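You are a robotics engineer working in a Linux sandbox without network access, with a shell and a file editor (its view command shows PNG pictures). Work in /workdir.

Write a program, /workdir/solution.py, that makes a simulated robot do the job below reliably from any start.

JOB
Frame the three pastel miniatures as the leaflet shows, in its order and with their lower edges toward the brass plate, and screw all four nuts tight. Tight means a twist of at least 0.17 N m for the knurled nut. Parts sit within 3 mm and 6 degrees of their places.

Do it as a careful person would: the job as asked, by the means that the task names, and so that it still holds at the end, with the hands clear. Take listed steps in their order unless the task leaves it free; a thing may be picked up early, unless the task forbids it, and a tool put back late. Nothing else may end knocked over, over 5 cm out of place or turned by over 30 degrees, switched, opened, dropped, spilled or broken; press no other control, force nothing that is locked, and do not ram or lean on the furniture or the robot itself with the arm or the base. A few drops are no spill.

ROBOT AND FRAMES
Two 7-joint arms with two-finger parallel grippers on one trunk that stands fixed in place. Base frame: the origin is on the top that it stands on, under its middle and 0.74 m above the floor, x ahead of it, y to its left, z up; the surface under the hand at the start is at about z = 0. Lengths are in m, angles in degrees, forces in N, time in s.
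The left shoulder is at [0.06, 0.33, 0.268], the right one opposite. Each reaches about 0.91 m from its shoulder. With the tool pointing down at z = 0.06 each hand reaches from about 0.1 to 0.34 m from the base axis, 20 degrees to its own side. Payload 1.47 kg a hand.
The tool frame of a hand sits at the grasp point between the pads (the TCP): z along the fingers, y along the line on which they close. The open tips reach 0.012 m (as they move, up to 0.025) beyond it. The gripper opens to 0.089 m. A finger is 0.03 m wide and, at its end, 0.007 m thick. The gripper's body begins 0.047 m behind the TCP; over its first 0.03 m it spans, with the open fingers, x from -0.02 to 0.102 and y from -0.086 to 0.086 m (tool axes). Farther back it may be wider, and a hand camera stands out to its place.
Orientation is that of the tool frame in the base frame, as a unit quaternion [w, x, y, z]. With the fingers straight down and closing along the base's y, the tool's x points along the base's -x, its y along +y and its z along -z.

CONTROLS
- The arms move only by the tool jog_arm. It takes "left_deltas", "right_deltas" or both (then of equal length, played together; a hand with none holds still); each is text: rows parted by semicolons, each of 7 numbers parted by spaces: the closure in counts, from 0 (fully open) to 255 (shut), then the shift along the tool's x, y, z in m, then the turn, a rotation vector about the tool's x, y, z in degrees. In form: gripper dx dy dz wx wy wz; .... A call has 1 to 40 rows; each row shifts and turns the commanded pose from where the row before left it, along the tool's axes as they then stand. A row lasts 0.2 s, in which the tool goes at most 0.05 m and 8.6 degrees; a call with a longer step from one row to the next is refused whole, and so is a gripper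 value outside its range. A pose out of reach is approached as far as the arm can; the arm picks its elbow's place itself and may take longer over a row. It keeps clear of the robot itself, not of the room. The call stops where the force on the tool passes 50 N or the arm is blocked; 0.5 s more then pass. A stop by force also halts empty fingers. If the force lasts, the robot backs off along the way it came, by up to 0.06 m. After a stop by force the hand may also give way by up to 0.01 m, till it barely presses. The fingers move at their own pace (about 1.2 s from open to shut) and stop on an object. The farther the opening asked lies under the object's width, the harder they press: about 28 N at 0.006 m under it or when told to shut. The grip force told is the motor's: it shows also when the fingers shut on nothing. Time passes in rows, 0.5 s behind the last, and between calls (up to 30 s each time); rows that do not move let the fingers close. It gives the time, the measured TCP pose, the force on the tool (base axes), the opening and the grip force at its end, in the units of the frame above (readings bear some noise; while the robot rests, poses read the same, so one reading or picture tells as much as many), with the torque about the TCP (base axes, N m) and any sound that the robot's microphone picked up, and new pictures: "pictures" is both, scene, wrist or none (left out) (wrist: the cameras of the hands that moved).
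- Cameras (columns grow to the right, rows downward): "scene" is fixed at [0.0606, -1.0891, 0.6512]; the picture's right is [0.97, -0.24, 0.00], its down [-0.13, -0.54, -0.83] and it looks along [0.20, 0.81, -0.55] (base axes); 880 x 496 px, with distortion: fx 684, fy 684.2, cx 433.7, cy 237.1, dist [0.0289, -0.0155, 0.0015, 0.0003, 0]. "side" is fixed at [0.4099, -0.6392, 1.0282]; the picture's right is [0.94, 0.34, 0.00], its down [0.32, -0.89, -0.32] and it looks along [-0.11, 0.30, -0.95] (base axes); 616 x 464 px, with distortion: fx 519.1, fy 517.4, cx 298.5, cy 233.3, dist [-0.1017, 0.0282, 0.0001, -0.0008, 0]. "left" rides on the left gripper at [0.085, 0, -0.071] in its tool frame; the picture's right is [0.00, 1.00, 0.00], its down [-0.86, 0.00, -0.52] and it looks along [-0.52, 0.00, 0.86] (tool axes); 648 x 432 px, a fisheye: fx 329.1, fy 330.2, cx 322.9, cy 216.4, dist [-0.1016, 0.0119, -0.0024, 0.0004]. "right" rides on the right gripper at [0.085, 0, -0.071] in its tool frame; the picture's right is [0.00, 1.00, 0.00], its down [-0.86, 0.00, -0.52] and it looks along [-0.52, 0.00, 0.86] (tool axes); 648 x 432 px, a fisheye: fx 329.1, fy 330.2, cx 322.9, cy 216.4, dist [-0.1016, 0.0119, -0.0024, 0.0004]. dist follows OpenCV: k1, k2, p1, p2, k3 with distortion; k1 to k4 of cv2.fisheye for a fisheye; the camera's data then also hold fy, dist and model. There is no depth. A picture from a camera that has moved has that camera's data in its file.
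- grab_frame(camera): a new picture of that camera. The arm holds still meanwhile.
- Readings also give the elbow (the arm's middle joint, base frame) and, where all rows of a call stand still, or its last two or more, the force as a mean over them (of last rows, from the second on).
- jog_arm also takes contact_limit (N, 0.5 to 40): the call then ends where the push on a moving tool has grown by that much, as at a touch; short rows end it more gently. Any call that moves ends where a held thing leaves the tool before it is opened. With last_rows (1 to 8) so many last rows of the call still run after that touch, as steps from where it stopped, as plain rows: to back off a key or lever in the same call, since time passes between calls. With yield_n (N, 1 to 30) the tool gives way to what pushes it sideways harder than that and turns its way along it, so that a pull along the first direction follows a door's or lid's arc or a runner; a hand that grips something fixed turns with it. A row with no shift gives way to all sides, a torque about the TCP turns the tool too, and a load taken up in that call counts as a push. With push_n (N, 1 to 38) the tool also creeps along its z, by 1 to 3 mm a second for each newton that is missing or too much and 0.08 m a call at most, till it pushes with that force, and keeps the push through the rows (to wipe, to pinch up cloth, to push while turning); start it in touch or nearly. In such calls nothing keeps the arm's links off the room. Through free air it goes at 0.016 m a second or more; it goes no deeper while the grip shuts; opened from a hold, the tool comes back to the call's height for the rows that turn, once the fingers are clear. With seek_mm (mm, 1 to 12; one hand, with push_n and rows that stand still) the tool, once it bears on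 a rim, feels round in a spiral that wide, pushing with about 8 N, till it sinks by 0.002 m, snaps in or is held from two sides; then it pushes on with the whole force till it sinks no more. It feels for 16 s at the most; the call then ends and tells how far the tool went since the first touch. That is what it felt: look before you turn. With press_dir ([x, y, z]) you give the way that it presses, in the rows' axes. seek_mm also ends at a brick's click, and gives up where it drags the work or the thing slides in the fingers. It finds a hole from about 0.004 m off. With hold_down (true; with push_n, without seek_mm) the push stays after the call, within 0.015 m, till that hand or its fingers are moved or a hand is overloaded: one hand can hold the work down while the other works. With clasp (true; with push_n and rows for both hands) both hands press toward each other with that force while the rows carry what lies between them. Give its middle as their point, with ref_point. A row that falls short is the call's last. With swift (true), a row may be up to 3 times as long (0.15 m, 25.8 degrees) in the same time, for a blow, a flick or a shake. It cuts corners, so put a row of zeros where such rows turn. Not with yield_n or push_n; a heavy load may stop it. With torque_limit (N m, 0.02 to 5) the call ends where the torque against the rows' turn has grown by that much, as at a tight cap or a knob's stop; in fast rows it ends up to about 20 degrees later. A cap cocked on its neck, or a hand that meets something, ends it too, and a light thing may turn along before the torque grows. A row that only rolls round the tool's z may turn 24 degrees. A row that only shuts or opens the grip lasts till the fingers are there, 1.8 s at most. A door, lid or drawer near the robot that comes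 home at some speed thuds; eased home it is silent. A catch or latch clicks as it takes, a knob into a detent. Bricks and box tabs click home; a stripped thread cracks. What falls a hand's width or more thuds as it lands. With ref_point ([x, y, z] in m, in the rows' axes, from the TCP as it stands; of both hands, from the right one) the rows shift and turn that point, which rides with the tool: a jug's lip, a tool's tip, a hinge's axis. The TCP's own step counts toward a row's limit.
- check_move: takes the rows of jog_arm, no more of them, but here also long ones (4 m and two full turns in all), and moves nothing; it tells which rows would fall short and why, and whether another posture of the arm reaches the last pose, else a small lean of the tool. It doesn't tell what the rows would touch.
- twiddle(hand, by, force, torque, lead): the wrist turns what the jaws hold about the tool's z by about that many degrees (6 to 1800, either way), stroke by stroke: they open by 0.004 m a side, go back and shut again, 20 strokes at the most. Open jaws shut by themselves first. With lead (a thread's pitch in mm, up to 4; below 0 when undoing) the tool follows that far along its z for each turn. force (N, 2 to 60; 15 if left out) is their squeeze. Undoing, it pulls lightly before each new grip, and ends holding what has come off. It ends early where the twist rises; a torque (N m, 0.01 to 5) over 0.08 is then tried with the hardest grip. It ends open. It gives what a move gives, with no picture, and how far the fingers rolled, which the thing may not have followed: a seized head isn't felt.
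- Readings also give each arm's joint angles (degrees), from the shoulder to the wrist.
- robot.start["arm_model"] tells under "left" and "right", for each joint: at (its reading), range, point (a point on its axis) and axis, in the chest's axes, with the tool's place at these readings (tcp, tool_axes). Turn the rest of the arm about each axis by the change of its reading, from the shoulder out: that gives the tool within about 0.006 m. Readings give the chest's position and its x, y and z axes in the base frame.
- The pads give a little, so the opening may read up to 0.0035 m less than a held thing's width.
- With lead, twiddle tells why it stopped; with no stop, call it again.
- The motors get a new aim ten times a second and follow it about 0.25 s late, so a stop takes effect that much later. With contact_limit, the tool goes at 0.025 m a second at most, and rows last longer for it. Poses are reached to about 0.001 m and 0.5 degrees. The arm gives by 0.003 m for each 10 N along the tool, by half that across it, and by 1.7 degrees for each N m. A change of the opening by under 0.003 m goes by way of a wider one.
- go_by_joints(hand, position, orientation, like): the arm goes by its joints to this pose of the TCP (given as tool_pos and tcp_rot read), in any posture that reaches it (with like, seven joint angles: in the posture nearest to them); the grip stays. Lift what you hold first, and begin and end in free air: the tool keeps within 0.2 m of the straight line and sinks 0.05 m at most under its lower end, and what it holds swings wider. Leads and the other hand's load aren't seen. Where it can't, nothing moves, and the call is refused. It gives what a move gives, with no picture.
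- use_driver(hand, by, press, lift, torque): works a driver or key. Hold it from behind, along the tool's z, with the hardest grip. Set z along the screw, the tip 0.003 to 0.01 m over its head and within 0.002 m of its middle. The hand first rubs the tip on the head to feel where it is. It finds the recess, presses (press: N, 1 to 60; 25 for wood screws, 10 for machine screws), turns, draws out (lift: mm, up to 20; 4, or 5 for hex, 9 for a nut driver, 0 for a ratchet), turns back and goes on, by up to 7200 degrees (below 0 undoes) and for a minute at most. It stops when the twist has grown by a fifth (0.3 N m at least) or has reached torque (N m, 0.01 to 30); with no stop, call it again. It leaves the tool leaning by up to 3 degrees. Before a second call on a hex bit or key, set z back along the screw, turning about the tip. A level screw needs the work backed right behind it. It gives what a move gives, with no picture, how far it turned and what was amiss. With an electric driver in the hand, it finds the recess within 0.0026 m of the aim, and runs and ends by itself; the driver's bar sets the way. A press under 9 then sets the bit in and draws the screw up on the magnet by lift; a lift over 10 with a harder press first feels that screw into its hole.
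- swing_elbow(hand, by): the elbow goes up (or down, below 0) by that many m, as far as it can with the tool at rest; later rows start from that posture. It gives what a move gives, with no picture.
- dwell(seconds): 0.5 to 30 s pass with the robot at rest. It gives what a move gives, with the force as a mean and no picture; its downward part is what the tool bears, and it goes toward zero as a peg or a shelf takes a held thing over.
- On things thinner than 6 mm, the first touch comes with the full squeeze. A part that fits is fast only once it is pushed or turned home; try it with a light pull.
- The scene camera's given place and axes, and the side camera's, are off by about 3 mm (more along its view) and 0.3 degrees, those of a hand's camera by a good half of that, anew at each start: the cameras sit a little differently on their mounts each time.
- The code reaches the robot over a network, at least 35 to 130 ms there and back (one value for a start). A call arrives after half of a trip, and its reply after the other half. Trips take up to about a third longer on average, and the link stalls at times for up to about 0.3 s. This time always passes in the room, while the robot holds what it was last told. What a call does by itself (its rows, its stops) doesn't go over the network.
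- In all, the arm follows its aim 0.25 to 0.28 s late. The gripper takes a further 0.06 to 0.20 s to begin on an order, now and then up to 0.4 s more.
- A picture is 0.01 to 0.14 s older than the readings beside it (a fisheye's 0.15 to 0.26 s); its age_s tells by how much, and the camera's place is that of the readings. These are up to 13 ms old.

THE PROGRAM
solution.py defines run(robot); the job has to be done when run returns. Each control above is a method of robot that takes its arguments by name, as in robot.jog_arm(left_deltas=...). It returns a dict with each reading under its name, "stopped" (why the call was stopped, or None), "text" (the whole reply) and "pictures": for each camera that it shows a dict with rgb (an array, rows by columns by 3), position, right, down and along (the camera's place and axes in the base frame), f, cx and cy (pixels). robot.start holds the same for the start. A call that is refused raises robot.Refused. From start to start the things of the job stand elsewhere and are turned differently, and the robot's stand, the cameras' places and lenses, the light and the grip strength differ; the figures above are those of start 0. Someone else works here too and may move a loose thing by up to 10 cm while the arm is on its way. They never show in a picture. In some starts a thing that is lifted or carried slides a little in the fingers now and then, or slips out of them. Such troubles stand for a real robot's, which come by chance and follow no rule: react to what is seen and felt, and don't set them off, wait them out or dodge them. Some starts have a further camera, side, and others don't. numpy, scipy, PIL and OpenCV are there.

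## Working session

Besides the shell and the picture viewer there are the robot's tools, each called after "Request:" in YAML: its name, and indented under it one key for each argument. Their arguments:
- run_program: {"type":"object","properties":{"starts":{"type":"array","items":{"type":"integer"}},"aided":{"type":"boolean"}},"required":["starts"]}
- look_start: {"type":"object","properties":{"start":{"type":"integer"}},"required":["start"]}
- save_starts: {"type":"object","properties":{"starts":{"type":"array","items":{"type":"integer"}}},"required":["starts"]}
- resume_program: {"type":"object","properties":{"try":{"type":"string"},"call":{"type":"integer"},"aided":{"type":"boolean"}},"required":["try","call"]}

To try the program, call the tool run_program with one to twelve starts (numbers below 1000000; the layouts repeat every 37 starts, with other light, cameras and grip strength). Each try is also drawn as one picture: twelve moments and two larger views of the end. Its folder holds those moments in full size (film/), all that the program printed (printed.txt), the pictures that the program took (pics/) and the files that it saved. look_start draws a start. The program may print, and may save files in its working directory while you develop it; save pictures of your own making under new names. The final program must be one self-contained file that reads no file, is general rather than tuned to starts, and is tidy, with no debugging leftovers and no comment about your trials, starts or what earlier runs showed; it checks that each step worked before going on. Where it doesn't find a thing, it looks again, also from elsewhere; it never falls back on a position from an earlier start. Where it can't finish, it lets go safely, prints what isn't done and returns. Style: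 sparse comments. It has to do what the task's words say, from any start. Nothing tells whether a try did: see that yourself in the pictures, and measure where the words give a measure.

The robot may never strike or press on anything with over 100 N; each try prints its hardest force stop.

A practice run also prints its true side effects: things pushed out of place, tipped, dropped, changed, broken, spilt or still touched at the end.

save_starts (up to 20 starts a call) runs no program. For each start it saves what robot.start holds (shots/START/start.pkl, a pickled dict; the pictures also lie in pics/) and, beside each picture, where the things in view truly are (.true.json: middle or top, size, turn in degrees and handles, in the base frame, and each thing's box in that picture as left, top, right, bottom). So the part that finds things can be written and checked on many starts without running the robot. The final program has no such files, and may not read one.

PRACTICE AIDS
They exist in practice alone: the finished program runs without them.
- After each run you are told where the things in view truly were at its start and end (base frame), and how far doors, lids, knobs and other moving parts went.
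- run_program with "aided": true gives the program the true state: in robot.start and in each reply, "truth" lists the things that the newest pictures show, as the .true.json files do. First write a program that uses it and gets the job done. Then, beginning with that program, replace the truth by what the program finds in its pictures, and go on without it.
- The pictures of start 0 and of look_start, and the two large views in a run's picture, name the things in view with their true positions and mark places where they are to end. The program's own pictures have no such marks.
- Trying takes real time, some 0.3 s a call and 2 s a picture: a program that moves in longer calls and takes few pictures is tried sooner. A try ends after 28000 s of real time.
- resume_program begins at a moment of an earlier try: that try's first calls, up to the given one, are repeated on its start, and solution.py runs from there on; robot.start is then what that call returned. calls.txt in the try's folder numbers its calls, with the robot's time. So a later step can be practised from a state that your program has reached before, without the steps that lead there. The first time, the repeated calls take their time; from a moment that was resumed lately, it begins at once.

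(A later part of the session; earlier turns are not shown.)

```bash
cd /workdir && cat dev/p4_fit.py dev/p5_parts.py
```

```text
# ---------------------------------------------------------------- fitting outlines to pictures
# An outline maps the eye's place to points on a thing's visible edges, the edges' directions and the way out.

def rectangle(x, y, half_x, half_y, z=0.0, step=0.004):
    rows = []
    for out, along, a, b in ((X, Y, half_x, half_y), (Y, X, half_y, half_x)):
        for side in (1, -1):
            rows += [[[x, y, z] + side * a * out + s * along, along, side * out]
                     for s in np.linspace(0.003 - b, b - 0.003, int(2 * b / step))]
    return np.array(rows)


MAT_EDGES = np.vstack([rectangle(0, 0, *np.array(SIZE["frame"][:2]) / 2, step=0.005)]
                      + [rectangle(x, WINDOW_Y, *WINDOW_HALF, step=0.005) * [[1], [1], [-1]] for x in WINDOW_X]
                      + [rectangle(0, -0.0485, 0.03, 0.0065, 0.0007, 0.003) * [[1], [1], [-1]]])


def mat_outline(eye):
    return MAT_EDGES


BOARD_EDGES = rectangle(*BOARD_MIDDLE, *BOARD_HALF, BOARD_TOP, 0.012)


def board_outline(eye):
    return BOARD_EDGES


LEAFLET_SLOPE = rot(X, 60)
LEAFLET_EDGES = rectangle(0, 0.1485, 0.21, 0.1485, step=0.006)
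LEAFLET_EDGES = LEAFLET_EDGES[LEAFLET_EDGES[:, 0, 1] < 0.2] @ LEAFLET_SLOPE.T


def leaflet_outline(eye):
    return LEAFLET_EDGES


def circle(x, y, z, radius, n=20):
    turn = np.linspace(0, 2 * np.pi, n, endpoint=False)
    out = np.c_[np.cos(turn), np.sin(turn), 0 * turn]
    return np.stack([[x, y, z] + radius * out, np.cross(Z, out), out], 1)


def box_outline(size, marks=()):
    half, edges = np.array(size) / 2, []
    for (a, b, c), sb, sc in itertools.product(((0, 1, 2), (1, 0, 2), (2, 0, 1)), (1, -1), (1, -1)):
        along, out = np.eye(3)[a], sb * np.eye(3)[b] + sc * np.eye(3)[c]
        steps = np.linspace(0.0025 - half[a], half[a] - 0.0025, int(size[a] / (0.003 if size[a] > 0.03 else 0.002)) - 1)
        edges.append((b, sb, c, sc, np.array([[out * half + s * along - half[2] * Z, along, out] for s in steps])))

    def outline(eye):
        e = eye + half[2] * Z
        facing = [(int(sb * e[b] > half[b]) + int(sc * e[c] > half[c]), c == 2 and sc == 1, rows)
                  for b, sb, c, sc, rows in edges]
        return np.vstack([rows for front, top, rows in facing if front == 1 or (front == 2 and top)] + list(marks))
    return outline


NUT_RIMS = [circle(0, 0, z, radius, 48) for radius, z in ((0.011, 0), (0.0125, -0.002), (0.0125, -0.014),
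                                                          (0.0095, -0.016))]


def nut_outline(eye):
    r, out = SIZE["nut"][0] / 2, NUT_RIMS[0][:, 2]
    faces, rows = [Z, 4 * out + 3 * Z, out, 2 * out - 3 * Z, -Z], []
    for i, rim in enumerate(NUT_RIMS):
        before, after = (((eye - rim[:, 0]) * face).sum(1) > 0 for face in faces[i:i + 2])
        edges = np.stack([rim[:, 0], rim[:, 1], unit(faces[i]) + unit(faces[i + 1])], 1)
        rows.append(edges[(before != after) | (before & (i == 0))])
    if np.hypot(*eye[:2]) > 3 * r:
        for side in (1, -1):
            n = rot(Z, heading(eye) + side * np.degrees(np.arccos(r / np.hypot(*eye[:2])))) @ X
            rows.append([[r * n + z * Z, Z, n] for z in np.linspace(-0.003, -0.013, 6)])
    return np.vstack(rows)


OUTLINES = {"miniature": box_outline(SIZE["miniature"]), "nut": nut_outline,
            "bar": box_outline(SIZE["bar"], [circle(0, y, 0, 0.0049) for y in STUDS[:2, 1]]),
            "edgewise bar": box_outline(SIZE["edgewise bar"])}


PANE_EDGES = np.vstack([rectangle(0, 0, *np.array(SIZE["pane"][:2]) / 2)]
                       + [circle(*stud, 0, 0.0039, 12) * [[1], [1], [-1]] for stud in STUDS])


def pane_outline(eye):
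    return PANE_EDGES


def outline_at(T, outline):
    """The outline of a thing that stands at T."""
    def moved(eye):
        edges = outline(apply(inv(T), eye)) @ T[:3, :3].T
        edges[:, 0] += T[:3, 3]
        return edges
    return moved


def other_colour(inside, outside):
    return np.linalg.norm(inside - outside, axis=-1) / np.sqrt(3)


def whiter_inside(inside, outside):
    return np.maximum(inside[..., 2] - outside[..., 2], 0)


def brighter_inside(inside, outside):
    return np.maximum(inside.mean(-1) - outside.mean(-1), 0)


def veiled_inside(inside, outside):
    return np.maximum((inside - outside) @ [-1.67, 2.33, 0.33], 0)


def find_edges(view, T, outline, contrast, radius, hiders):
    """For each visible outline point: its place, the pixel shift per m of its motion, the contrast across it."""
    edges = outline(apply(inv(T), view.eye))
    points, along, out = apply(T, edges[:, 0]), edges[:, 1] @ T[:3, :3].T, edges[:, 2] @ T[:3, :3].T
    pixels = view.project(points)
    slope = np.stack([view.project(points + 1e-4 * axis) - pixels for axis in np.eye(3)], -1) / 1e-4
    tangent = unit(np.einsum("nij,nj->ni", slope, along))
    normal = tangent[:, ::-1] * [-1, 1]
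    normal *= np.where(np.einsum("ni,nij,nj->n", normal, slope, out) < 0, -1, 1)[:, None]
    seen = view.shows(pixels + 2 * normal) & view.shows(pixels - 2 * normal)
    if hiders:
        seen &= ~behind(view.eye, points, hiders)
    if not seen.any():
        return None
    points, pixels, tangent, normal = points[seen], pixels[seen], tangent[seen], normal[seen]
    offsets = np.arange(-radius - 1, radius + 1.1, 0.5)
    line = pixels[:, None] + offsets[:, None] * normal[:, None]
    profile = sum(view.sample(line + k * tangent[:, None]) for k in (-2, -1, 0, 1, 2)) / 5
    strength = contrast(profile[:, :-4], profile[:, 4:]) * view.shows(line)[:, 2:-2]
    shade = cv2.blur(profile.mean(2), (13, 1), borderType=cv2.BORDER_REPLICATE)[:, 2:-2] + 12
    return points, np.einsum("ni,nij->nj", normal, slope[seen]), offsets[2:-2], strength, shade


def pick_edges(offsets, strength, shade, expected, spread, faint):
    """Offset of the most telling edge near where it is expected, and how far it can be trusted."""
    peak = np.zeros(strength.shape, bool)
    peak[:, 1:-1] = (strength[:, 1:-1] >= strength[:, :-2]) & (strength[:, 1:-1] > strength[:, 2:])
    clear = peak * np.minimum(strength / shade / faint, 2.5) ** 2
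    at = (clear / (1 + ((offsets - expected[:, None]) / spread) ** 2)).argmax(1)
    rows = np.arange(len(at))
    near = np.abs(offsets - offsets[at, None]) < 1.6
    mass = np.maximum(strength - 0.6 * strength[rows, at, None], 0) * near + 1e-9
    return (mass * offsets).sum(1) / mass.sum(1), np.clip(clear[rows, at] - 0.25, 0, 1)


def motion_rows(points, slope, T):
    return np.c_[slope @ T[:3, :3], np.cross(points - T[:3, 3], slope) @ T[:3, :3]]


def settle_edges(J, found, doubt, prior, radius, faint):
    """Least-squares step that lays the outline on the edges found; also the share of it that then lies on one."""
    offsets, strength, shade = found
    step = np.zeros(J.shape[1])
    for spread in np.geomspace(radius, max(0.6, radius / 5), 5):
        offset, trust = pick_edges(offsets, strength, shade, J @ step, spread, faint)
        weight = trust / (1 + ((offset - J @ step) / spread) ** 2) ** 2 / (1 + spread) ** 2
        step = np.linalg.solve(J.T @ (weight[:, None] * J) + np.diag(doubt ** -2.0),
                               J.T @ (weight * offset) + prior / doubt ** 2)
    return step, trust * (np.abs(offset - J @ step) < 1.0)


def fit(views, T, outline, contrast, doubt, radii=(10, 5, 3), hiders=(), faint=0.1):
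    """Moves T onto the thing; doubt is how far it may be off along and about its own axes (m, degrees)."""
    doubt = np.maximum(np.r_[doubt[:3], np.radians(doubt[3:])], 1e-7)
    start, hits = T, np.zeros(1)
    for radius in radii:
        found = [f for f in (find_edges(view, T, outline, contrast, radius, hiders) for view in views) if f]
        if sum(len(f[0]) for f in found) < 12:
            return T, 0.0
        points, slope, strength, shade = (np.concatenate([f[i] for f in found]) for i in (0, 1, 3, 4))
        back = inv(T) @ start
        step, hits = settle_edges(motion_rows(points, slope, T), (found[0][2], strength, shade), doubt,
                                  np.r_[back[:3, 3], rotvec(back[:3, :3])], radius, faint)
        T = T @ twist(step)
    return T, hits.mean()


def fit_frame(views, T, hiders=(), radii=(10, 5, 3)):
    return fit(views, T, mat_outline, brighter_inside, [0.01, 0.01, 0, 0, 0, 5], radii, hiders, 0.08)


def fit_mount(views, frame, mount):
    """Finds the frame, and where the camera sits on its hand, from views all round the frame."""
    doubt = np.r_[0.02, 0.02, [1e-7] * 3, 0.2, [0.002] * 3, [0.005] * 3]
    hits = np.zeros(1)
    for radius in (10, 6, 3, 3):
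        rows, parts = [], []
        for view in views:
            view.T = view.tool @ mount
            found = find_edges(view, frame, mat_outline, brighter_inside, radius, ())
            if found:
                rows.append(np.c_[motion_rows(*found[:2], frame), -motion_rows(*found[:2], view.T)])
                parts.append(found)
        if not parts:
            break
        back = inv(mount) @ MOUNT
        step, hits = settle_edges(np.vstack(rows), (parts[0][2], *(np.vstack([f[i] for f in parts]) for i in (3, 4))),
                                  doubt, np.r_[np.zeros(6), back[:3, 3], rotvec(back[:3, :3])], radius, 0.2)
        frame, mount = frame @ twist(step[:6]), mount @ twist(step[6:])
    return frame, mount, hits.mean()


# ---------------------------------------------------------------- spotting things

def stamp(half, yaw, step):
    """A thing's own x and y at each cell of a square patch in which it lies turned by yaw."""
    cells = sheet(pose(R=rot(Z, -yaw)), half, half, step)
    return cells[..., 0], cells[..., 1]


def correlate(image, kernel):
    return cv2.filter2D(image, -1, kernel.astype(np.float32), borderType=cv2.BORDER_CONSTANT)


def spot_frame(view):
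    """Best match for the white mat with its dark windows and brass plate: pose and likeness."""
    step = 0.005
    ground = sheet(pose([0.5, 0, MAT_TOP]), 0.55, 0.75, step)
    pixels = view.project(ground)
    shown = view.shows(pixels).astype(np.float32)
    image = view.sample(pixels).min(2) / 255 * shown
    best = 0.0, None
    for yaw in range(0, 360, 6):
        x, y = stamp(0.16, yaw, step)
        area = (np.abs(x) < 0.142) & (np.abs(y) < 0.072)
        pattern = np.where((np.abs(x) < 0.13) & (np.abs(y) < 0.06), 1.0, 0.4)
        pattern[(np.abs(np.abs(np.abs(x) - 0.036) - 0.036) < WINDOW_HALF[0])
                & (np.abs(y - WINDOW_Y) < WINDOW_HALF[1])] = 0.2
        pattern[(np.abs(x) < 0.03) & (np.abs(y + 0.049) < 0.0065)] = 0.2
        pattern = (pattern - pattern[area].mean()) / pattern[area].std() * area
        count = np.maximum(correlate(shown, area), 1)
        mean = correlate(image, area) / count
        spread = np.sqrt(np.maximum(correlate(image * image, area) / count - mean * mean, 0) + 0.003)
        likeness = (correlate(image, pattern) - mean * correlate(shown, pattern)) / spread / area.sum()
        at = np.unravel_index(likeness.argmax(), likeness.shape)
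        if likeness[at] > best[0]:
            best = likeness[at], pose(ground[at], rot(Z, yaw))
    return best


# ---------------------------------------------------------------- finding the loose parts
# Redness, yellowness and lightness against the grey board, in bands from a miniature's upper edge to its lower.
LOOKS = {"sunset": [[0.21, 0.24, 0.26, 0.26, 0.21, -0.12, -0.17, -0.10, 0.10, 0.11],
                    [-0.08, 0.02, 0.14, 0.25, 0.28, -0.19, -0.22, -0.07, 0.22, 0.23],
                    [0.26, 0.30, 0.31, 0.33, 0.31, -0.01, 0.01, 0.10, 0.29, 0.29]],
         "birch": [[0.19, 0.18, 0.20, 0.20, 0.13, 0.03, 0.03, 0.24, 0.30, 0.38],
                   [0.57, 0.59, 0.63, 0.60, 0.40, 0.18, 0.14, 0.37, 0.45, 0.56],
                   [0.16, 0.18, 0.18, 0.16, 0.09, -0.01, -0.07, 0.00, -0.03, -0.16]],
         "moonlight": [[-0.24, -0.24, -0.21, -0.24, -0.25, -0.26, -0.36, -0.23, -0.28, -0.39],
                       [-0.55, -0.56, -0.50, -0.56, -0.59, -0.59, -0.56, -0.33, -0.42, -0.58],
                       [-0.45, -0.44, -0.36, -0.47, -0.50, -0.49, -0.28, 0.02, -0.10, -0.30]]}
CELL, GRAIN = 0.002, 0.0005


def kind_of(name):
    return "miniature" if name in ORDER else name


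def tints(rgb):
    r, g, b = np.moveaxis(np.log(rgb + 6), -1, 0)
    return np.stack([r - g, (r + g) / 2 - b, (r + g + b) / 3], -1)


def clarity(view, points):
    """How well the view shows these points of a level surface; 1 is just enough."""
    way = view.eye - points
    distance = np.linalg.norm(way, axis=-1)
    inside = np.minimum(cv2.distanceTransform(view.usable, cv2.DIST_L2, 3) / 20, 1)
    return (way[..., 2] / distance) ** 6 / distance ** 4 / 3 * view.sample(view.project(points), inside)


def chart(views, ground):
    """The tints on a grid of points as the views together show them, and the clarity there."""
    weights = [clarity(view, ground) for view in views]
    total = sum(weights) + 1e-9
    rgb = sum(view.sample(view.project(ground)) * weight[..., None] for view, weight in zip(views, weights))
    return tints(rgb / total[..., None]).astype(np.float32), total


def edges_by_heading(image, shown):
    """For every fifth degree, how plainly the chart's tint changes that way at each cell, from 0 to 1."""
    inner = cv2.erode(shown.astype(np.uint8), np.ones((3, 3), np.uint8))[..., None]
    x, y = (cv2.Sobel(image / np.float32([0.08, 0.13, 0.2]), -1, dx, 1 - dx, scale=0.25) * inner for dx in (0, 1))
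    xx, xy, yy = (x * x).sum(2), (x * y).sum(2), (y * y).sum(2)
    edges = {}
    for yaw in range(0, 180, 5):
        c, s = np.float32(rot(Z, yaw)[:2, 0])
        across = np.clip(c * c * xx + 2 * c * s * xy + s * s * yy, 0, xx + yy)
        plain = np.clip(np.sqrt(across) - 1.2 * np.sqrt(xx + yy - across), 0, 1)
        edges[yaw] = cv2.dilate(plain, np.ones((2, 2), np.uint8), anchor=(0, 0))
    return edges


def gathered(image, offsets):
    """At each cell, the image's mean over these offsets from it."""
    cells = np.round(offsets[:, :2] / CELL - 0.5).astype(int)
    pad = np.abs(cells).max()
    padded, (n, m) = np.pad(image, pad), image.shape
    return sum(padded[i:i + n, j:j + m] for i, j in cells + pad) / len(cells)


def peaks(score, least, most):
    tops = np.argwhere((score > least) & (score == cv2.dilate(score, np.ones((5, 5), np.uint8))))
    kept = []
    for at in sorted(map(tuple, tops), key=lambda at: -score[at]):
        if len(kept) < most and all(np.hypot(*np.subtract(at, other)) * CELL > 0.018 for other in kept):
            kept.append(at)
    return kept


def spot_boxes(kind, edges, image):
    """Cells and yaws at which the chart shows the outline of a miniature, a bar or the pane."""
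    half, scores, light = np.array(SIZE[kind][:2]) / 2, [], image[..., 2]
    pits = np.clip((cv2.blur(light, (9, 9)) - cv2.blur(light, (2, 2), anchor=(0, 0))) / 0.3, 0, 1)
    for yaw in edges:
        R, sides = rot(Z, yaw), []
        for a, b in ((0, 1), (1, 0)):
            line = np.linspace(-1, 1, int(half[b] / 0.004) + 2)[:, None] * (half[b] - 0.003) * R[:, b]
            sides += [gathered(edges[(yaw + 90 * a) % 180], line + side * half[a] * R[:, a]) for side in (1, -1)]
        ends = gathered(pits, STUDS[:2, 1:] * R[:, 1]) if kind == "bar" else np.minimum(*sides[2:])
        scores.append((sum(sides) / 2 + np.minimum(*sides[:2]) + ends) / 4)
    return [(at, 5 * int(np.argmax([score[at] for score in scores]))) for at in peaks(np.max(scores, 0), 0.55, 7)]


def spot_nuts(edges, image, shown):
    """Cells at which the chart shows something small and round, or small and golden."""
    ring = np.array([rot(Z, yaw) @ X for yaw in range(0, 360, 20)])
    circular = sum(gathered(edges[20 * i % 180], 0.012 * ring[i:i + 1]) for i in range(18)) / 18
    gold = np.clip(image[..., 1] - 1.5 * np.abs(image[..., 0] - 0.1), 0, 0.7) * shown
    golden = cv2.blur(gold, (7, 7)) - np.max([gathered(gold, 0.023 * ring[i:i + 3]) for i in range(0, 18, 3)], 0)
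    return [(at, 0) for at in peaks(np.float32((np.maximum(circular, 0.4 + golden) + 0.3 * golden) * shown), 0.65, 9)]


def best_views(views, point, most=3):
    ranked = sorted(((clarity(view, point[None])[0], i) for i, view in enumerate(views)), reverse=True)
    return [views[i] for clear, i in ranked[:most] if clear > 0.3]


def hollowness(views, T):
    """How much darker a face is at T than round about it, in the view that faces it best; None if none does."""
    points = apply(T, np.vstack([circle(0, 0, 0, radius, 12)[:, 0] for radius in (0.0015, 0.0072)]))
    facing = [(unit(view.eye - T[:3, 3]) @ T[:3, 2], i) for i, view in enumerate(views)
              if view.shows(view.project(points)).all()]
    if not facing or max(facing)[0] < 0.3:
        return None
    view = views[max(facing)[1]]
    light = tints(view.sample(view.project(points)))[:, 2]
    return np.median(light[12:]) - light[:12].mean()


def flipped(kind, T):
    return T @ turned_about([0, 0, -SIZE[kind][2] / 2], X, 180)


def middle_of(kind, T):
    return apply(T, [0, 0, -SIZE[kind][2] / 2])


def name_picture(views, T, grey):
    """Which miniature lies at T, if any: its name, and T with y toward its upper edge."""
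    image, clear = chart(views, sheet(T @ pose([0, 0.0019, 0]), 0.022, 0.0361, 0.0038)[:, :-1])
    weight = (clear > 1e-6)[..., None] + 1e-9
    bands = (((image - grey) * weight).sum(0) / weight.sum(0)).reshape(10, 2, 3).mean(1)
    seen = (clear > 1e-6).mean(0).reshape(10, 2).min(1) > 0.4
    if seen.sum() < 7:
        return None
    # The hand's shadow makes the lightness slope, so only what departs from a straight line counts.
    line, matches = np.vander(np.flatnonzero(seen), 2), []
    for name, turn in itertools.product(ORDER, (0, 180)):
        a, b = ((c - line @ np.linalg.pinv(line) @ c * Z - c.mean(0) * [0.6, 0.6, 0]) / [0.06, 0.1, 0.2]
                for c in (np.array(LOOKS[name]).T[::1 if turn else -1][seen], bands[seen]))
        strength = np.clip((a * b).sum() / (a * a).sum(), 0.6, 1.4)
        matches.append((np.sqrt(np.mean((b / strength - a) ** 2)), name, turn))
    (mismatch, name, turn), (second, _, _) = sorted(matches)[:2]
    return (name, T @ pose(R=rot(Z, turn))) if mismatch < min(1.2, 0.7 * second) else None


def grain(view, T, margin=0):
    """The fine detail of a miniature's face as if seen from straight above, with a margin of so many cells."""
    pixels = view.project(sheet(T, 0.025 + margin * GRAIN, 0.036 + margin * GRAIN, GRAIN))
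    image, shown = np.log(view.sample(pixels) + 6), view.shows(pixels)[..., None].astype(np.float32)
    smooth = cv2.GaussianBlur(image * shown, (0, 0), 4) / (cv2.GaussianBlur(shown, (0, 0), 4)[..., None] + 1e-6)
    return np.clip(image - smooth, -0.25, 0.25) * shown


def match_face(view, T, face, motions):
    """Slides T, and tries these other motions of it, till the face seen earlier lies on the view's; also how well."""
    def slid(T, margin):
        likeness = cv2.matchTemplate(grain(view, T, margin), face, cv2.TM_CCORR_NORMED)
        likeness = cv2.resize(likeness, None, fx=5, fy=5, interpolation=cv2.INTER_CUBIC)
        at = np.unravel_index(likeness.argmax(), likeness.shape)
        return T @ pose([*((np.array(at) - 2) / 5 - margin) * GRAIN, 0]), float(likeness[at])

    steps = np.array(list(itertools.product((0, 1, -1), repeat=len(motions)))) @ motions
    best = max((slid(T @ twist(size * step), 32) for size in (1, 2) for step in steps), key=lambda found: found[1])
    for size in (0.5, 0.5, 0.25, 0.25, 0.12, 0.06):
        best = max((slid(best[0] @ twist(size * step), 8) for step in steps), key=lambda found: found[1])
    return best


def is_brown(views, T, grey):
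    points = sheet(T, 0.003, 0.051, 0.003).reshape(-1, 3)
    seen = np.vstack([tints(view.sample(view.project(points)))[view.shows(view.project(points))] for view in views])
    red, _, light = np.median(seen, 0) - grey if len(seen) else np.zeros(3)
    return red > 0.08 and light < red / 2


def is_golden(views, T, grey):
    points = middle_of("nut", T) + np.vstack([circle(0, 0, 0.004, r, 12)[:, 0] for r in (0.004, 0.008, 0.0105)])
    seen = [tints(view.sample(view.project(points)))[view.shows(view.project(points))] - grey for view in views]
    return any(np.percentile(t[:, 1] - t[:, 0] + 0.4 * np.maximum(t[:, 2], 0), 70) > 0.35 for t in seen if len(t))
```

```bash
cd /workdir && cat dev/p6_hand.py dev/p7_bench.py
```

```text
# ---------------------------------------------------------------- one arm and its hand

class Hand:
    def __init__(self, robot, side, readings):
        self.robot, self.side, self.readings = robot, side, readings
        self.chain = Chain(robot.start["arm_model"][side],
                           pose(readings["chest position"], np.array(readings["chest axes"]).T))
        self.mount, self.aim, self.asked = MOUNT, self.pose, OPEN
        self.load = self.hold = self.grip = self.waits = None
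        self.parked = False

    def read(self, name):
        return self.readings[f"{self.side}_{name}"]

    @property
    def pose(self):
        w, x, y, z = self.read("tcp_rot")
        return pose(self.read("tool_pos"), Rotation.from_quat([x, y, z, w]).as_matrix())

    @property
    def joints(self):
        return np.radians(self.read("joint angles"))

    @property
    def holds(self):
        return self.read("gripper_force") > 5 and self.read("opening") > self.asked + 0.0015

    def shape(self):
        """The hand and its load in the tool frame."""
        balls = hand_balls(self.read("opening"))
        return np.vstack([balls, placed(self.hold, part_balls(self.load.kind))]) if self.load else balls

    def balls(self, opaque=False):
        shape = hand_balls(self.read("opening")) if opaque and self.load and self.load.kind == "pane" else self.shape()
        return np.vstack([self.chain.balls(self.joints)[1], placed(self.pose, shape)])

    def call(self, control, **arguments):
        try:
            reply = getattr(self.robot, control)(**arguments)
        except self.robot.Refused as refusal:
            raise Trouble(f"{control} was refused: {refusal}")
        self.readings.update(reply)
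        if self.load and not self.holds:
            part, self.load, self.aim = self.load, None, self.pose
            part.T = self.pose @ self.hold
            raise Trouble(f"the {part.name} slipped out of the fingers")
        return reply

    def arrive(self, goal, reply):
        distance, angle = gap(goal, self.pose)
        self.aim = self.pose if reply["stopped"] or distance > 0.004 or angle > 2.5 else goal
        if reply["stopped"] or distance > 0.012 or angle > 5:
            raise Trouble(reply["stopped"] or f"the {self.side} hand fell short")

    def rows(self, start, goal, opening, step):
        distance, angle = gap(start, goal)
        n = int(max(1, np.ceil(distance / step), np.ceil(angle / min(8, 600 * step))))
        closure = int(np.clip(round((OPEN - opening) / 0.0003496), 0, 255))
        poses = [between(start, goal, i / n) for i in range(n + 1)]
        steps = [inv(a) @ b for a, b in zip(poses, poses[1:])]
        return [f"{closure} " + " ".join(f"{v:.6f}" for v in np.r_[s[:3, 3], np.degrees(rotvec(s[:3, :3]))])
                for s in steps]

    def follow(self, path, step=0.02):
        """Goes through pairs of tool pose and opening."""
        rows, start, self.parked = [], self.aim, False
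        for goal, opening in path:
            rows += self.rows(start, goal, opening, step)
            start, self.asked = goal, opening
        for i in range(0, len(rows), 40):
            reply = self.call("jog_arm", **{f"{self.side}_deltas": "; ".join(rows[i:i + 40])})
            if reply["stopped"]:
                break
        self.arrive(start, reply)

    def move(self, *poses, step=0.02):
        self.follow([(T, self.asked) for T in poses], step)

    def feel(self, goal, force, step=0.002):
        """Goes toward the goal until something pushes back; tells how far short of it that was."""
        way, self.parked = goal[:3, 3] - self.aim[:3, 3], False
        rows = self.rows(self.aim, goal, self.asked, max(step, np.linalg.norm(way) / 39))[:40]
        reply = self.call("jog_arm", contact_limit=force, **{f"{self.side}_deltas": "; ".join(rows)})
        if not reply["stopped"]:
            self.arrive(goal, reply)
            return 0.0
        short = float(np.clip((goal[:3, 3] - self.pose[:3, 3]) @ unit(way), 1e-6, np.linalg.norm(way)))
        self.aim = between(goal, self.aim, short / np.linalg.norm(way))
        return short

    def press(self, force, rows):
        """Pushes straight down, giving way to all sides, so that a part finds its own way onto a stud."""
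        self.call("jog_arm", push_n=force, yield_n=1, press_dir=(-self.aim[2, :3]).tolist(),
                  **{f"{self.side}_deltas": "; ".join(self.rows(self.aim, self.aim, self.asked, 0.02) * rows)})
        self.aim = self.pose

    def rub(self, goal, force):
        """Goes to the goal while pushing straight down."""
        self.call("jog_arm", push_n=force, press_dir=(-self.aim[2, :3]).tolist(),
                  **{f"{self.side}_deltas": "; ".join(self.rows(self.aim, goal, self.asked, 0.003))})
        self.aim = self.pose

    def strain(self):
        self.call("dwell", seconds=0.6)
        return np.r_[self.read("ft_force"), self.read("wrist_torque")]

    def open(self, opening, rows=1):
        if opening > self.asked:
            self.load = None
        self.follow([(self.aim, min(opening, OPEN))] * rows)

    def swing(self, q, goal):
        x, y, z, w = Rotation.from_matrix(goal[:3, :3]).as_quat().tolist()
        self.parked = False
        self.arrive(goal, self.call("go_by_joints", hand=self.side, position=goal[:3, 3].tolist(),
                                    orientation=[w, x, y, z], like=np.degrees(q).tolist()))

    def look(self):
        self.call("dwell", seconds=0.5)
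        view = View(self.robot.grab_frame(camera=self.side)["pictures"][self.side], self.pose @ self.mount)
        view.tool = self.pose
        view.blank(placed(self.pose, hand_balls(self.read("opening"))))
        return view


class Space:
    """What one arm has to keep clear of, and how it gets about in between."""

    def __init__(self, hand, balls, boxes):
        self.chain, self.boxes = hand.chain, boxes
        self.balls = np.vstack([MAST, balls])
        self.foot = hand.chain.balls(hand.joints)[1][:7]

    def tool_room(self, T, shape):
        balls = placed(T, shape)
        return min(room_to_boxes(balls, self.boxes), room_to_balls(balls, np.vstack([self.balls, self.foot])) - 0.01)

    def arm_room(self, q, shape, margin):
        T, links = self.chain.balls(q)
        hand = placed(T, shape)
        return min(room_to_boxes(links[7:], self.boxes) - 0.015, room_to_boxes(hand, self.boxes) - margin,
                   room_to_balls(np.vstack([links[9:], hand]), self.balls) - 0.012,
                   room_to_balls(np.vstack([links[22:], hand]), links[:13]) - 0.012)

    def follow(self, q, poses):
        """The joint angles at each pose, when the arm goes on from q by small moves."""
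        run = [q]
        for T in poses:
            run.append(self.chain.solve(T, run[-1]))
            if run[-1] is None or np.abs(run[-1] - run[-2]).max() > 0.8:
                return None
        return run

    def serves(self, q, poses, shape):
        run = self.follow(q, poses)
        return run is not None and all(self.arm_room(later, shape, -1) >= 0 for later in run[1:])

    def postures(self, poses, shape, margin=0.01):
        """Joint angles for the first pose from which the others follow by small moves."""
        if self.tool_room(poses[0], shape) >= margin:
            for seed in self.chain.seeds(poses[0]):
                q = self.chain.solve(poses[0], seed)
                if q is not None and self.arm_room(q, shape, margin) >= 0 and self.serves(q, poses[1:], shape):
                    yield q

    def posture(self, poses, shape):
        return next(self.postures(poses, shape), None)

    def ease(self, q, poses):
        """The least room on such a run, counting the joints' distance from their stops too."""
        return min(min(self.arm_room(now, hand_balls(OPEN), -1), 0.2 * (now - self.chain.low).min(),
                       0.2 * (self.chain.high - now).min()) for now in self.follow(q, poses))

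    def carry(self, q, start, poses, shape):
        """A run of tool poses that takes a load from start to the first pose, and the joint angles at its end."""
        if self.posture(poses, shape) is not None:
            slack = min(0, self.arm_room(q, shape, 0.008) - 0.002)
            for path in self.chain.arcs(start, poses[0]):
                run = self.follow(q, path)
                if (run and self.serves(run[-1], poses[1:], shape)
                        and all(self.arm_room(now, shape, 0.008) >= slack for now in run[1:])):
                    return path, run[-1]
        return None

    def route(self, start, end, shape):
        """Joint angles to go through, each leg a straight and nearly level run of the joints."""
        slack = min(0, self.arm_room(start, shape, 0.008) - 0.002)

        def clear(a, b):
            n = int(np.abs(b - a).max() / 0.05) + 2
            return all(self.arm_room(a + (b - a) * s, shape, 0.008) >= slack
                       for s in sorted(np.arange(1, n) / n, key=lambda s: abs(s - 0.5)))

        def lifted(q, height):
            above = self.chain.solve(raised(self.chain.forward(q)[0], height), q)
            return q if above is None else above

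        def detour(spread):
            return np.clip((start + end) / 2 + random.normal(0, spread, 7), self.chain.low, self.chain.high)

        random = np.random.default_rng(0)
        ways = itertools.chain([[]], ([lifted(start, h), lifted(end, h)] for h in (0.04, 0.1, 0.18)),
                               ([lifted(start, 0.06), detour(0.2 + 0.005 * i), lifted(end, 0.06)] for i in range(120)))
        for way in ways:
            stops = [start, *way, end]
            if all(clear(a, b) for a, b in zip(stops, stops[1:])):
                return [q for a, b in zip(stops, stops[1:]) for q in self.legs(a, b)]
        return None

    def legs(self, a, b):
        ends = [self.chain.forward(q)[0][:3, 3] for q in (a, b)]
        middle = self.chain.forward((a + b) / 2)[0][:3, 3]
        if (np.linalg.norm(middle - np.mean(ends, 0)) > 0.1 or middle[2] < min(ends[0][2], ends[1][2]) - 0.02):
            return self.legs(a, (a + b) / 2) + self.legs((a + b) / 2, b)
        return [b] if np.abs(b - a).max() > 1e-6 else []


# ---------------------------------------------------------------- the bench: what is where

class Part:
    def __init__(self, kind, name, T=None, support=1.0):
        self.kind, self.name, self.T, self.support = kind, name, T, support
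        self.seat, self.face, self.tight = None, None, False

    @property
    def middle(self):
        return middle_of(self.kind, self.T)

    @property
    def squared(self):
        """Its pose once the pads have closed on it: a bar rolls until its sides are upright."""
        roll = np.degrees(np.arctan2(self.T[2, 0], self.T[2, 2])) if self.name == "bar" else 0
        return self.T @ turned_about([0, 0, -SIZE[self.kind][2] / 2], Y, roll)

    def is_near(self, other, distance):
        return other.T is not None and np.linalg.norm((other.middle - self.middle)[:2]) < distance

    def lies_on(self, other):
        return (self.name != other.name and self.middle[2] > other.middle[2] + 0.003
                and room_to_boxes(self.balls(), [other.box()]) < 0.003)

    def balls(self):
        return placed(self.T, part_balls(self.kind))

    def box(self, margin=0.0):
        return box(self.T, np.add(SIZE[self.kind], [2 * margin, 2 * margin, 0]))


class Bench:
    GAZE = unit([-0.26, 0, 0.966])

    def __init__(self, robot):
        self.robot = robot
        readings = dict(robot.start)
        self.left, self.right = self.hands = [Hand(robot, side, readings) for side in ("left", "right")]
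        self.frame = self.board = self.leaflet = self.grey = None
        self.pane = Part("pane", "pane")
        self.parts, self.failed = [self.pane], []

    @property
    def main(self):
        return self.by_reach(self.frame[:3, 3])[0]

    @property
    def stand(self):
        """Where the pane lies while it is on its rests."""
        return self.board @ pose([*PANE_STAND, REST_TOP + SIZE["pane"][2]], rot(Z, -90))

    def seated(self):
        return [p for p in self.parts if p.seat is not None]

    def other(self, hand):
        return self.right if hand is self.left else self.left

    def fixtures(self):
        """The table and, once the board is known, what stands round it: rests, leaflet, wall, peg rail, shelf."""
        boxes = [block(np.eye(4), [-2, -2, -1], [2, 2, 0])]
        if self.board is not None:
            B, (x, y) = self.board, PANE_STAND
            boxes += [block(B, [*BOARD_MIDDLE - BOARD_HALF, -0.1], [*BOARD_MIDDLE + BOARD_HALF, BOARD_TOP]),
                      *(box(B @ pose([x, y + side, REST_TOP]), (0.07, 0.01, 0.03)) for side in (-0.072, 0.072)),
                      self.leaflet_box(),
                      block(B, [-2, 0.32, 0], [2, 1, 2]), block(B, [-0.53, 0.23, 0.38], [0.13, 1, 0.52]),
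                      block(B, [-2, 0.07, 0.7], [2, 1, 2])]
        return boxes

    def leaflet_box(self):
        if self.leaflet is None:
            return block(self.board @ pose([0, 0.105, 0.006], LEAFLET_SLOPE), [-0.285, -0.007, -0.3], [0.285, 0.31, 0])
        return block(self.leaflet @ pose(R=LEAFLET_SLOPE), [-0.213, -0.007, -0.3], [0.213, 0.3, 0.003])

    def frame_boxes(self):
        if self.frame is None:
            return []
        return [box(self.frame, SIZE["frame"])] + [
            box(self.frame @ pose([*stud, STUD_TOP - MAT_TOP]), (0.006, 0.006, STUD_TOP - MAT_TOP)) for stud in STUDS]

    def part_boxes(self, but=None):
        return [p.box(0 if p.seat is not None else 0.002) for p in self.parts if p.T is not None and p is not but]

    def off_board(self, points):
        """How far each point lies outside the board's two pairs of edges."""
        return np.abs(apply(inv(self.board), points)[..., :2] - BOARD_MIDDLE) - BOARD_HALF

    def resting(self, kind, middle, yaw, on_side=False):
        """The poses a part can lie in with its middle over this point: flat, propped up, or on top of things."""
        (w, l, t), R = SIZE[kind], rot(Z, yaw)
        span = (t, 0.004 if kind == "nut" else l) if on_side else (w, l)
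        foot = sheet(pose(R=R), *np.array(span) / 2, min(span) / 12).reshape(-1, 3)
        foot = foot[np.linalg.norm(foot, axis=1) < (0.0115 if kind == "nut" else l)]
        others = [p.box() for p in self.parts if p.T is not None and (p.kind != "pane" or middle[2] > 0.024)
                  and (not kind.endswith(kind_of(p.name)) or np.linalg.norm((p.middle - middle)[:2]) > 0.015)]
        bare, poses = self.fixtures()[:2], []
        near = [b for b in self.fixtures()[2:4] + self.frame_boxes() + others
                if room_to_boxes(np.array([[*middle, l / 2 + w / 4]]), [b]) < 0.02]
        for boxes in [bare, bare + near][:1 + bool(near)]:
            for aside in 0.004 * np.vstack([0 * Z, self.board[:3, :2].T, -self.board[:3, :2].T]):
                T = shifted(settled(foot, middle + aside, (w if on_side else t) / 2, boxes), -aside)
                T = T @ pose(R=R @ rot(Y, 90 * on_side)) @ pose([0, 0, t / 2])
                if all(distance > 0.003 or angle > 0.3 / l for distance, angle in (gap(T, P) for P in poses)):
                    poses.append(T)
        return poses

    def space(self, hand, but=None, alone=False):
        """What the hand must avoid; alone supposes the other arm has been parked."""
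        other = self.other(hand)
        balls = other.balls()
        if alone and not other.parked:
            T, q = self.parking(other)[0]
            balls = np.vstack([other.chain.balls(q)[1], placed(T, other.shape())])
        return Space(hand, balls, self.fixtures() + self.frame_boxes() + self.part_boxes(but))

    def go(self, hand, *poses):
        """Takes the empty hand to the first pose, in a posture that also serves the others; tells if it got there."""
        space, shape = self.space(hand), hand.shape()
        for q in itertools.islice(space.postures(poses, shape), 4):
            route = space.route(hand.joints, q, shape)
            try:
                if route is not None:
                    for stop in route[:-1]:
                        hand.swing(stop, hand.chain.forward(stop)[0])
                    hand.swing(q, poses[0])
                    return True
            except Trouble:
                continue
        return False

    def carry(self, hand, *poses):
        found = self.space(hand).carry(hand.joints, hand.aim, poses, hand.shape())
        if found is None:
            raise Trouble(f"there is no way to carry the {hand.load.name}")
        hand.move(*found[0], step=0.025)

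    def parking(self, hand):
        """Tool poses and joint angles at which the hand can wait, those most out of the other arm's way first."""
        if hand.waits is None:
            space, shape = Space(hand, MAST, self.fixtures()), hand_balls(OPEN)
            busy = np.linspace(self.other(hand).chain.shoulder, apply(self.board, [0.05, -0.1, 0]), 6)
            spots = [pose(hand.chain.shoulder * [1, 1, 0] + rot(Z, a) @ [span, 0, 0.26], downward(a + turn))
                     for a in range(-120, 121, 10) for span, turn in ((0.42, 0), (0.3, 0), (0.3, 90), (0.3, -90))]
            spots = [T for T in spots
                     if abs(apply(inv(self.board), T[:3, 3])[0]) < 0.85 and space.tool_room(T, shape) > 0.06]
            spots.sort(key=lambda T: -room_to_balls(placed(T, shape), np.c_[busy, np.zeros(6)]))
            found = ((T, q) for T in spots for q in itertools.islice(space.postures([T], shape, 0.06), 1))
            hand.waits = list(itertools.islice(found, 8))
        return hand.waits

    def park(self, hand):
        if not hand.parked:
            if not any(self.go(hand, T) for T, _ in self.parking(hand)):
                raise Trouble(f"the {hand.side} hand has no place to wait")
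            hand.parked = True

    def look(self, hand):
        view = hand.look()
        view.blank(np.vstack([MAST, self.other(hand).balls(opaque=True), hand.balls()[:26]]))
        return view

    def gazes(self, hand, target, distance, yaws, leans=(0, 12, -12, 25, -25)):
        """Tool poses from which the camera has the target in the free half of its picture."""
        outward = (target - hand.chain.shoulder) * [1, 1, 0]
        for lean, yaw in itertools.product(leans, yaws):
            R = rot(np.cross(outward, Z), lean) @ downward(yaw)
            yield pose(target - R @ (hand.mount[:3, 3] + distance * self.GAZE), R)

    def look_at(self, hand, target, distance, yaws=None):
        if yaws is None:
            now, outward = heading(hand.aim[:3, 0]), heading(target - hand.chain.shoulder)
            yaws = sorted(outward + np.arange(-135, 136, 45), key=lambda yaw: abs(wrapped(yaw - now)))
        for T in self.gazes(hand, target, distance, yaws):
            if self.space(hand).tool_room(T, hand.shape()) > 0.025 and self.go(hand, T):
                return self.look(hand)
        return None

    def look_from(self, hand, eye, points):
        """A picture from this very place, with the points clear of the fingers."""
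        across, now = np.cross(eye - hand.chain.shoulder, Z), heading(hand.aim[:3, 0])
        for lean, turn in itertools.product((0, 15, -15, 30), sorted(range(-180, 180, 30), key=abs)):
            R = rot(across, lean) @ downward(now + turn)
            T = pose(eye - R @ hand.mount[:3, 3], R)
            x, y, z = apply(inv(T @ hand.mount), points).T
            if ((np.abs(x) < z) & (y > -0.62 * z) & (y < 0.16 * z)).all():
                if self.space(hand).tool_room(T, hand.shape()) > 0.02 and self.go(hand, T):
                    return self.look(hand)
        return None

    def by_reach(self, point):
        return sorted(self.hands, key=lambda hand: abs(np.linalg.norm((point - hand.chain.shoulder)[:2]) - 0.42))

    def glances(self):
        """The pictures of the start, then new ones from higher up and turned aside."""
        start = self.robot.start["pictures"]
        for name in sorted(start, key=lambda name: name not in ("left", "right")):
            view = View(start[name])
            view.blank(np.vstack([hand.balls() for hand in self.hands]))
            yield view
        for hand in self.hands:
            place, yaw = hand.aim[:3, 3] + 0.07 * Z, heading(hand.aim[:3, 0])
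            for turn in (0, 60, 120, -60, -120):
                if self.go(hand, pose(place, downward(yaw + turn))):
                    yield self.look(hand)

    def find_frame(self):
        for view in self.glances():
            likeness, T = spot_frame(view)
            if likeness > 0.6:
                T, support = fit_frame([view], T, radii=(6, 3))
                if support > 0.8:
                    self.frame, self.board = T, level(T, 0)
                    return
        raise Trouble("the frame is not in sight")

    def check_frame(self, views):
        hiders = [p.box(0.001) for p in self.parts if p.T is not None and p.kind != "pane"] + self.frame_boxes()[1:]
        hiders += [box(raised(h.pose @ h.hold, 0.001), np.add(SIZE[h.load.kind], 0.002)) for h in self.hands
                   if h.load and h.load.kind != "pane"]
        T, support = fit_frame(views, self.frame, hiders, (6, 3, 3))
        if support < 0.6:
            T, support = fit_frame(views, T, hiders, (20, 12, 6, 3))
        if support < 0.6:
            likeness, T = spot_frame(views[0])
            T, support = fit_frame(views, T, hiders) if likeness > 0.4 else (T, 0)
            if support < 0.6 or gap(T, self.frame)[1] > 90:
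                raise Trouble("the frame cannot be made out")
        distance, angle = gap(T, self.frame)
        self.frame = T
        for part in self.seated():
            part.T = T @ part.seat
        if distance > 0.012 or angle > 6:
            raise Trouble("the frame has moved")

    def calibrate(self, hand):
        """Measures the frame from all round it, and with it the place of this hand's camera."""
        self.park(self.other(hand))
        outward, views = heading(self.frame[:3, 3] - hand.chain.shoulder), []
        for farther in (0, 0.05):
            for turn, x, distance in ((-140, 0.05, 0.19), (-70, -0.05, 0.24), (0, 0, 0.17), (70, 0.05, 0.24),
                                      (140, -0.05, 0.19)):
                yaws = outward + turn * np.array([1, 0.8, 0.6])
                views += filter(None, [self.look_at(hand, apply(self.frame, [x, 0, 0]), distance + farther, yaws)])
            frame, mount, support = fit_mount(views, self.frame, hand.mount)
            if len(views) >= 3 and support > 0.75:
                self.frame, hand.mount = frame, mount
                return views
            with contextlib.suppress(Trouble):
                self.check_frame(views[-1:])
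            views = []
        raise Trouble("the frame could not be measured")

    def measure_fixtures(self, views):
        board, support = fit(views, level(self.frame, 0), board_outline, other_colour, [0.01, 0.01, 0, 0, 0, 3])
        if support > 0.55:
            self.board = board
        tries = [fit(views, self.board @ pose([x, 0.12, 0.006]), leaflet_outline, whiter_inside,
                     [0.01, 0.01, 0, 0, 0, 2], (16, 8, 4), faint=0.06) for x in np.linspace(-0.06, 0.06, 7)]
        leaflet, support = max(tries, key=lambda found: found[1])
        if support > 0.75:
            self.leaflet = leaflet
```

```bash
cd /workdir && cat dev/p7_scout.py
```

```text
class Scout(Bench):
    """Keeps the list of loose parts in step with the pictures."""
    SEARCHED = (-0.48, -0.44), (0.48, 0.15)
    OVERVIEW = (-0.33, -0.04), (-0.25, -0.26), (0, -0.2), (0.28, -0.26), (0.3, -0.01)

    def loose(self, name=None):
        return [p for p in self.parts if p.seat is None and p.T is not None and p.kind != "pane"
                and name in (None, p.name)]

    def ground(self, point, radius):
        """A grid at the height of the parts' tops: round a point, or over the whole bench."""
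        low, high = np.array(self.SEARCHED)
        if point is not None:
            middle = apply(inv(self.board), point)[:2]
            low, high = np.maximum(low, middle - radius), np.minimum(high, middle + radius)
        points = sheet(self.board @ pose([*(low + high) / 2, 0.012]), *np.maximum(high - low, 0.1) / 2, CELL)
        points[..., 2] += np.interp(self.off_board(points).max(-1), [-0.02, 0.03], [BOARD_TOP, 0])
        return points

    @staticmethod
    def covers(kind, T, points, margin):
        local = apply(inv(level(T, 0)), points - (middle_of(kind, T) - T[:3, 3]))
        if kind == "nut":
            return np.hypot(local[..., 0], local[..., 1]) < SIZE[kind][0] / 2 + margin
        return (np.abs(local[..., :2]) < np.array(SIZE[kind][:2]) / 2 + margin).all(-1)

    @staticmethod
    def fit_part(kind, guesses, views, radii=(6, 3, 3)):
        """The best fit from these guesses, the likeliest also tried a little aside; a flat part stays flat."""
        def tried(T, radii=radii):
            doubt = [0.004, 0.004, 0, 0, 0, 4]
            if tilt_of(T) > 1 or T[2, 3] > BOARD_TOP + SIZE[kind][2] + 0.002:
                doubt = [0.002, 0.002, 0.002, 5, 5, 0] if kind == "nut" else [0.004, 0.004, 0.0015, 3, 4, 4]
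            return *fit(views, T, OUTLINES[kind], other_colour, doubt, radii), T

        if len(guesses) > 3:
            guesses = sorted(guesses, key=lambda T: -tried(T, radii[:1])[1])[:3]
        fits = sorted(map(tried, guesses), key=lambda found: -found[1])[:2]
        asides = {"miniature": [0.004 * X, 0.004 * Y], "nut": []}.get(kind, [0.006 * Y, 0.003 * X])
        for aside, sign, (_, support, T) in itertools.product(asides, (1, -1), list(fits)):
            if support > 0.3 and max(found[1] for found in fits) <= 0.85:
                fits.append(tried(T @ pose(sign * aside)))
        return max(fits, key=lambda found: found[1])[:2]

    def recognise(self, kind, T, views):
        """The name of the part whose outline lies at T, and T with that part's sides the right way round."""
        if kind == "miniature":
            return name_picture(views, T, self.grey)
        if kind == "edgewise bar":
            return ("bar", T) if is_brown(views, T, self.grey) else None
        if kind == "bar":
            holes = [hollowness(views, T @ pose([0, y, 0])) for y in STUDS[:2, 1]]
            holes = [abs(hole) for hole in holes if hole is not None] or [0]
            return (kind, T) if min(holes) > 0.12 or (max(holes) > 0.3 and is_brown(views, T, self.grey)) else None
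        top, bottom = (hollowness(views, end) for end in (T, flipped(kind, T)))
        if (top or 0) > max(0.15, bottom or 0) or (top is None and bottom is not None and bottom < 0.12):
            T = flipped(kind, T)
        return (kind, T) if is_golden(views, T, self.grey) else None

    def examine(self, kind, point, yaw, views, last=(), propped=False):
        """The part of this kind that lies at the point, if any: as things rest there, as last seen, or propped up."""
        def measured(kind, guesses):
            T, support = self.fit_part(kind, self.resting(kind, point, yaw) + list(guesses), views)
            if propped and 0.15 < support < 0.85:
                slopes = {"miniature": (14, 16), "nut": (30, 30)}.get(kind, (10, 28))
                loose = self.fit_part(kind, [flat @ pose(R=rot(X, a * slopes[0]) @ rot(Y, b * slopes[1]))
                                             for a in (0, 1, -1) for b in (0, 1, -1)], views, (10, 6, 3, 3))
                return loose if loose[1] > support + 0.05 else (T, support)
            return T, support

        flat = pose(point, rot(Z, yaw))
        if propped and not {"bar": is_brown, "nut": is_golden}.get(kind, lambda *_: True)(views, flat, self.grey):
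            return None
        T, support = measured(kind, last)
        if kind == "nut" and 0.3 < support < 0.75:
            lying = [T for turn in range(0, 180, 15) for T in self.resting(kind, point, turn, on_side=True)
                     if abs(tilt_of(T) - 90) < 1]
            other = self.fit_part(kind, lying or [T], views)
            if other[1] > support + 0.08:
                T, support = other
        if kind == "bar" and 0.2 < support < 0.8:
            other = measured("edgewise bar", ())
            if other[1] > max(support + 0.05, 0.65):
                kind, (T, support) = "edgewise bar", other
        named = support > 0.55 and self.recognise(kind, T, views)
        return Part(kind, *named, support) if named else None

    def sightings(self, views, ground, kinds, shown, propped=False):
        image, clear = chart(views, ground)
        shown = shown & (clear > 1)
        if self.grey is None:
            self.grey = np.median(image[shown & (self.off_board(ground).max(-1) < 0)], 0)
        image -= self.grey
        edges = edges_by_heading(image, shown)
        for kind in kinds:
            for cell, yaw in spot_nuts(edges, image, shown) if kind == "nut" else spot_boxes(kind, edges, image):
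                part = shown[cell] and self.examine(kind, ground[cell], yaw + heading(self.board[:3, 0]),
                                                    best_views(views, ground[cell]), propped=propped)
                if part and not any(p.name == part.name and part.is_near(p, 0.004) for p in self.seated()):
                    shown &= ~self.covers(part.kind, part.T, ground, 0.007)
                    yield part

    def is_gone(self, part, views, others):
        """Whether the part's place is in plain view, with nothing lying on it, and empty."""
        corners = apply(part.T, rectangle(0, 0, *np.array(SIZE[part.kind][:2]) / 2 + 0.004)[:, 0])
        return (max(clarity(view, corners).min() for view in views) > 4
                and not any(p.lies_on(part) for p in others)
                and not self.examine(part.kind, part.middle, heading(part.T[:3, 0]), best_views(views, part.middle),
                                     [part.T]))

    def notice(self, views, point=None, radius=0.15, but=None):
        """Brings the list up to date from new pictures: everywhere, or round a point."""
        if not views:
            return
        ground = self.ground(point, radius)
        seen = list(self.sightings(views, ground, ("miniature", "nut", "bar"),
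                                   ~self.covers("frame", self.frame, ground, 0.003)))
        for part in self.loose():
            same = [p for p in seen if p.name == part.name and (part.is_near(p, 0.015) or part.kind == "miniature")]
            seen = [p for p in seen if p not in same]
            if part is but:
                continue
            if same:
                part.kind, part.T = same[0].kind, same[0].T
            elif self.is_gone(part, views, self.loose() + seen):
                self.parts.remove(part)
        known = self.fixtures()[2:3] + self.part_boxes()
        self.parts += [p for p in seen if p.kind != "nut" or room_to_boxes(p.balls(), known) > -0.005]

    def missing(self):
        return [name for name, count in NEEDED.items() if sum(p.name == name for p in self.parts) < count]

    def notice_perched(self, views, point=None):
        """Looks for the missing parts on top of the frame, the pane and the other parts, or propped against them."""
        ground, boxes = self.ground(point, 0.15), self.fixtures() + self.frame_boxes()[:1] + self.part_boxes()
        for name in self.missing() if views else ():
            known, best = [p for p in self.parts if p.name == name], None
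            free = np.all([np.linalg.norm((ground - p.middle)[..., :2], axis=-1) > 0.006
                           for p in self.parts if p.T is not None and kind_of(p.name) in (kind_of(name), "pane")], 0)
            for z in (0.028, 0.036, 0.044, 0.02, 0.052, 0.06):
                for part in self.sightings(views, ground * [1, 1, 0] + z * Z, [kind_of(name)], free, propped=True):
                    if (part.name == name and part.support > (best.support if best else 0.65)
                            and not any(part.is_near(p, 0.012) for p in known)
                            and room_to_boxes(part.balls(), boxes) > -0.0045):
                        best = part
                if best and best.support > 0.82:
                    break
            self.parts += [best] if best else []

    def locate(self, part, fresh, earlier=()):
        """Measures a part anew; the fresh pictures must show it by themselves, in case it has just been moved."""
        kind, before = part.kind, part.T
        T, support = self.fit_part(kind, [before], fresh, (10, 5, 3))
        first = Part(kind, part.name, T)
        for views in (fresh + list(earlier), fresh) if support > 0.55 else ():
            seen = self.examine(kind, first.middle, heading(T[:3, 0]), best_views(views, first.middle, 6), [T])
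            if seen and (seen.kind, seen.name) == (kind, part.name) and seen.is_near(first, 0.003):
                part.T = seen.T @ pose(R=rot(Z, heading(seen.T[:3, :3].T @ before[:3, 0]) * (kind == "nut")))
                return
        raise Trouble(f"the {part.name} is not where it was seen")

    def look_round(self, point):
        """Pictures of a place from three sides."""
        point, views = np.r_[point[:2], 0.02], []
        for hand in self.by_reach(point):
            self.park(self.other(hand))
            outward = heading(point - hand.chain.shoulder)
            for side in (60, 180, -60):
                eyes = (point + rot(Z, outward + side + turn) @ [out, 0, up]
                        for out, up in ((0.085, 0.19), (0.06, 0.26)) for turn in (0, 30, -30))
                views += itertools.islice(filter(None, (self.look_from(hand, eye, point[None]) for eye in eyes)), 1)
            if len(views) > 1:
                break
        self.notice(views, point, 0.2)
        self.notice_perched(views, point)
        return views

    def tour(self, hand, places, distance):
        places = [place for place in apply(self.board, [[x, y, 0] for x, y in places]) if self.by_reach(place)[0] is hand]
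        if places:
            self.park(self.other(hand))
        return list(filter(None, (self.look_at(hand, place, distance) for place in places)))

    def search(self, closely):
        places = itertools.product((-0.36, -0.18, 0, 0.18, 0.36), (-0.32, -0.16, 0.02)) if closely else self.OVERVIEW
        places, distance = list(places), 0.2 if closely else 0.3
        views = [view for hand in self.hands for view in self.tour(hand, places, distance)]
        self.notice(views)
        if closely:
            self.notice_perched(views)

    def find(self, name):
        """The loose part of this name that lies nearest the frame; one that has gone missing is searched for first."""
        for search in (lambda: self.look_round(apply(self.frame, 0.07 * X)),
                       lambda: self.look_round(apply(self.frame, -0.07 * X)), lambda: self.search(closely=False),
                       lambda: self.search(closely=True), lambda: self.look_round(self.stand[:3, 3])):
            if name in self.missing():
                search()
        if not self.loose(name):
            raise Trouble(f"no loose {name} is to be seen")
        return min(self.loose(name), key=lambda part: room_to_boxes(part.balls(), self.frame_boxes()))

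    def find_pane(self, views):
        """Measures the pane where it was last known; failing that, wherever its faint outline shows."""
        def measured(T):
            return fit(best_views(views, T[:3, 3], 4), T, pane_outline, other_colour, [0.01, 0.01, 0, 0, 0, 4], faint=0.04)

        T, support = measured(self.pane.T)
        if support < 0.45:
            ground = sheet(level(self.pane.T, self.stand[2, 3]), 0.28, 0.28, CELL)
            image, clear = chart(views, ground)
            spots = spot_boxes("pane", edges_by_heading(image * np.float32([4, 2, 2]), clear > 1), image)
            T, support = max((measured(pose(ground[cell], rot(Z, yaw + heading(self.pane.T[:3, 0]))))
                              for cell, yaw in spots), key=lambda found: found[1], default=(T, 0))
        if support >= 0.45:
            self.pane.T = T
        return support >= 0.45

    def survey(self):
        self.find_frame()
        self.pane.T, views = self.stand, []
        for hand in self.other(self.main), self.main:
            views += self.calibrate(hand)
            self.measure_fixtures(views)
            self.pane.T = self.stand
            views += self.tour(hand, self.OVERVIEW, 0.28)
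        self.notice(views)
        self.find_pane(views)
        if self.missing():
            self.search(closely=True)
```

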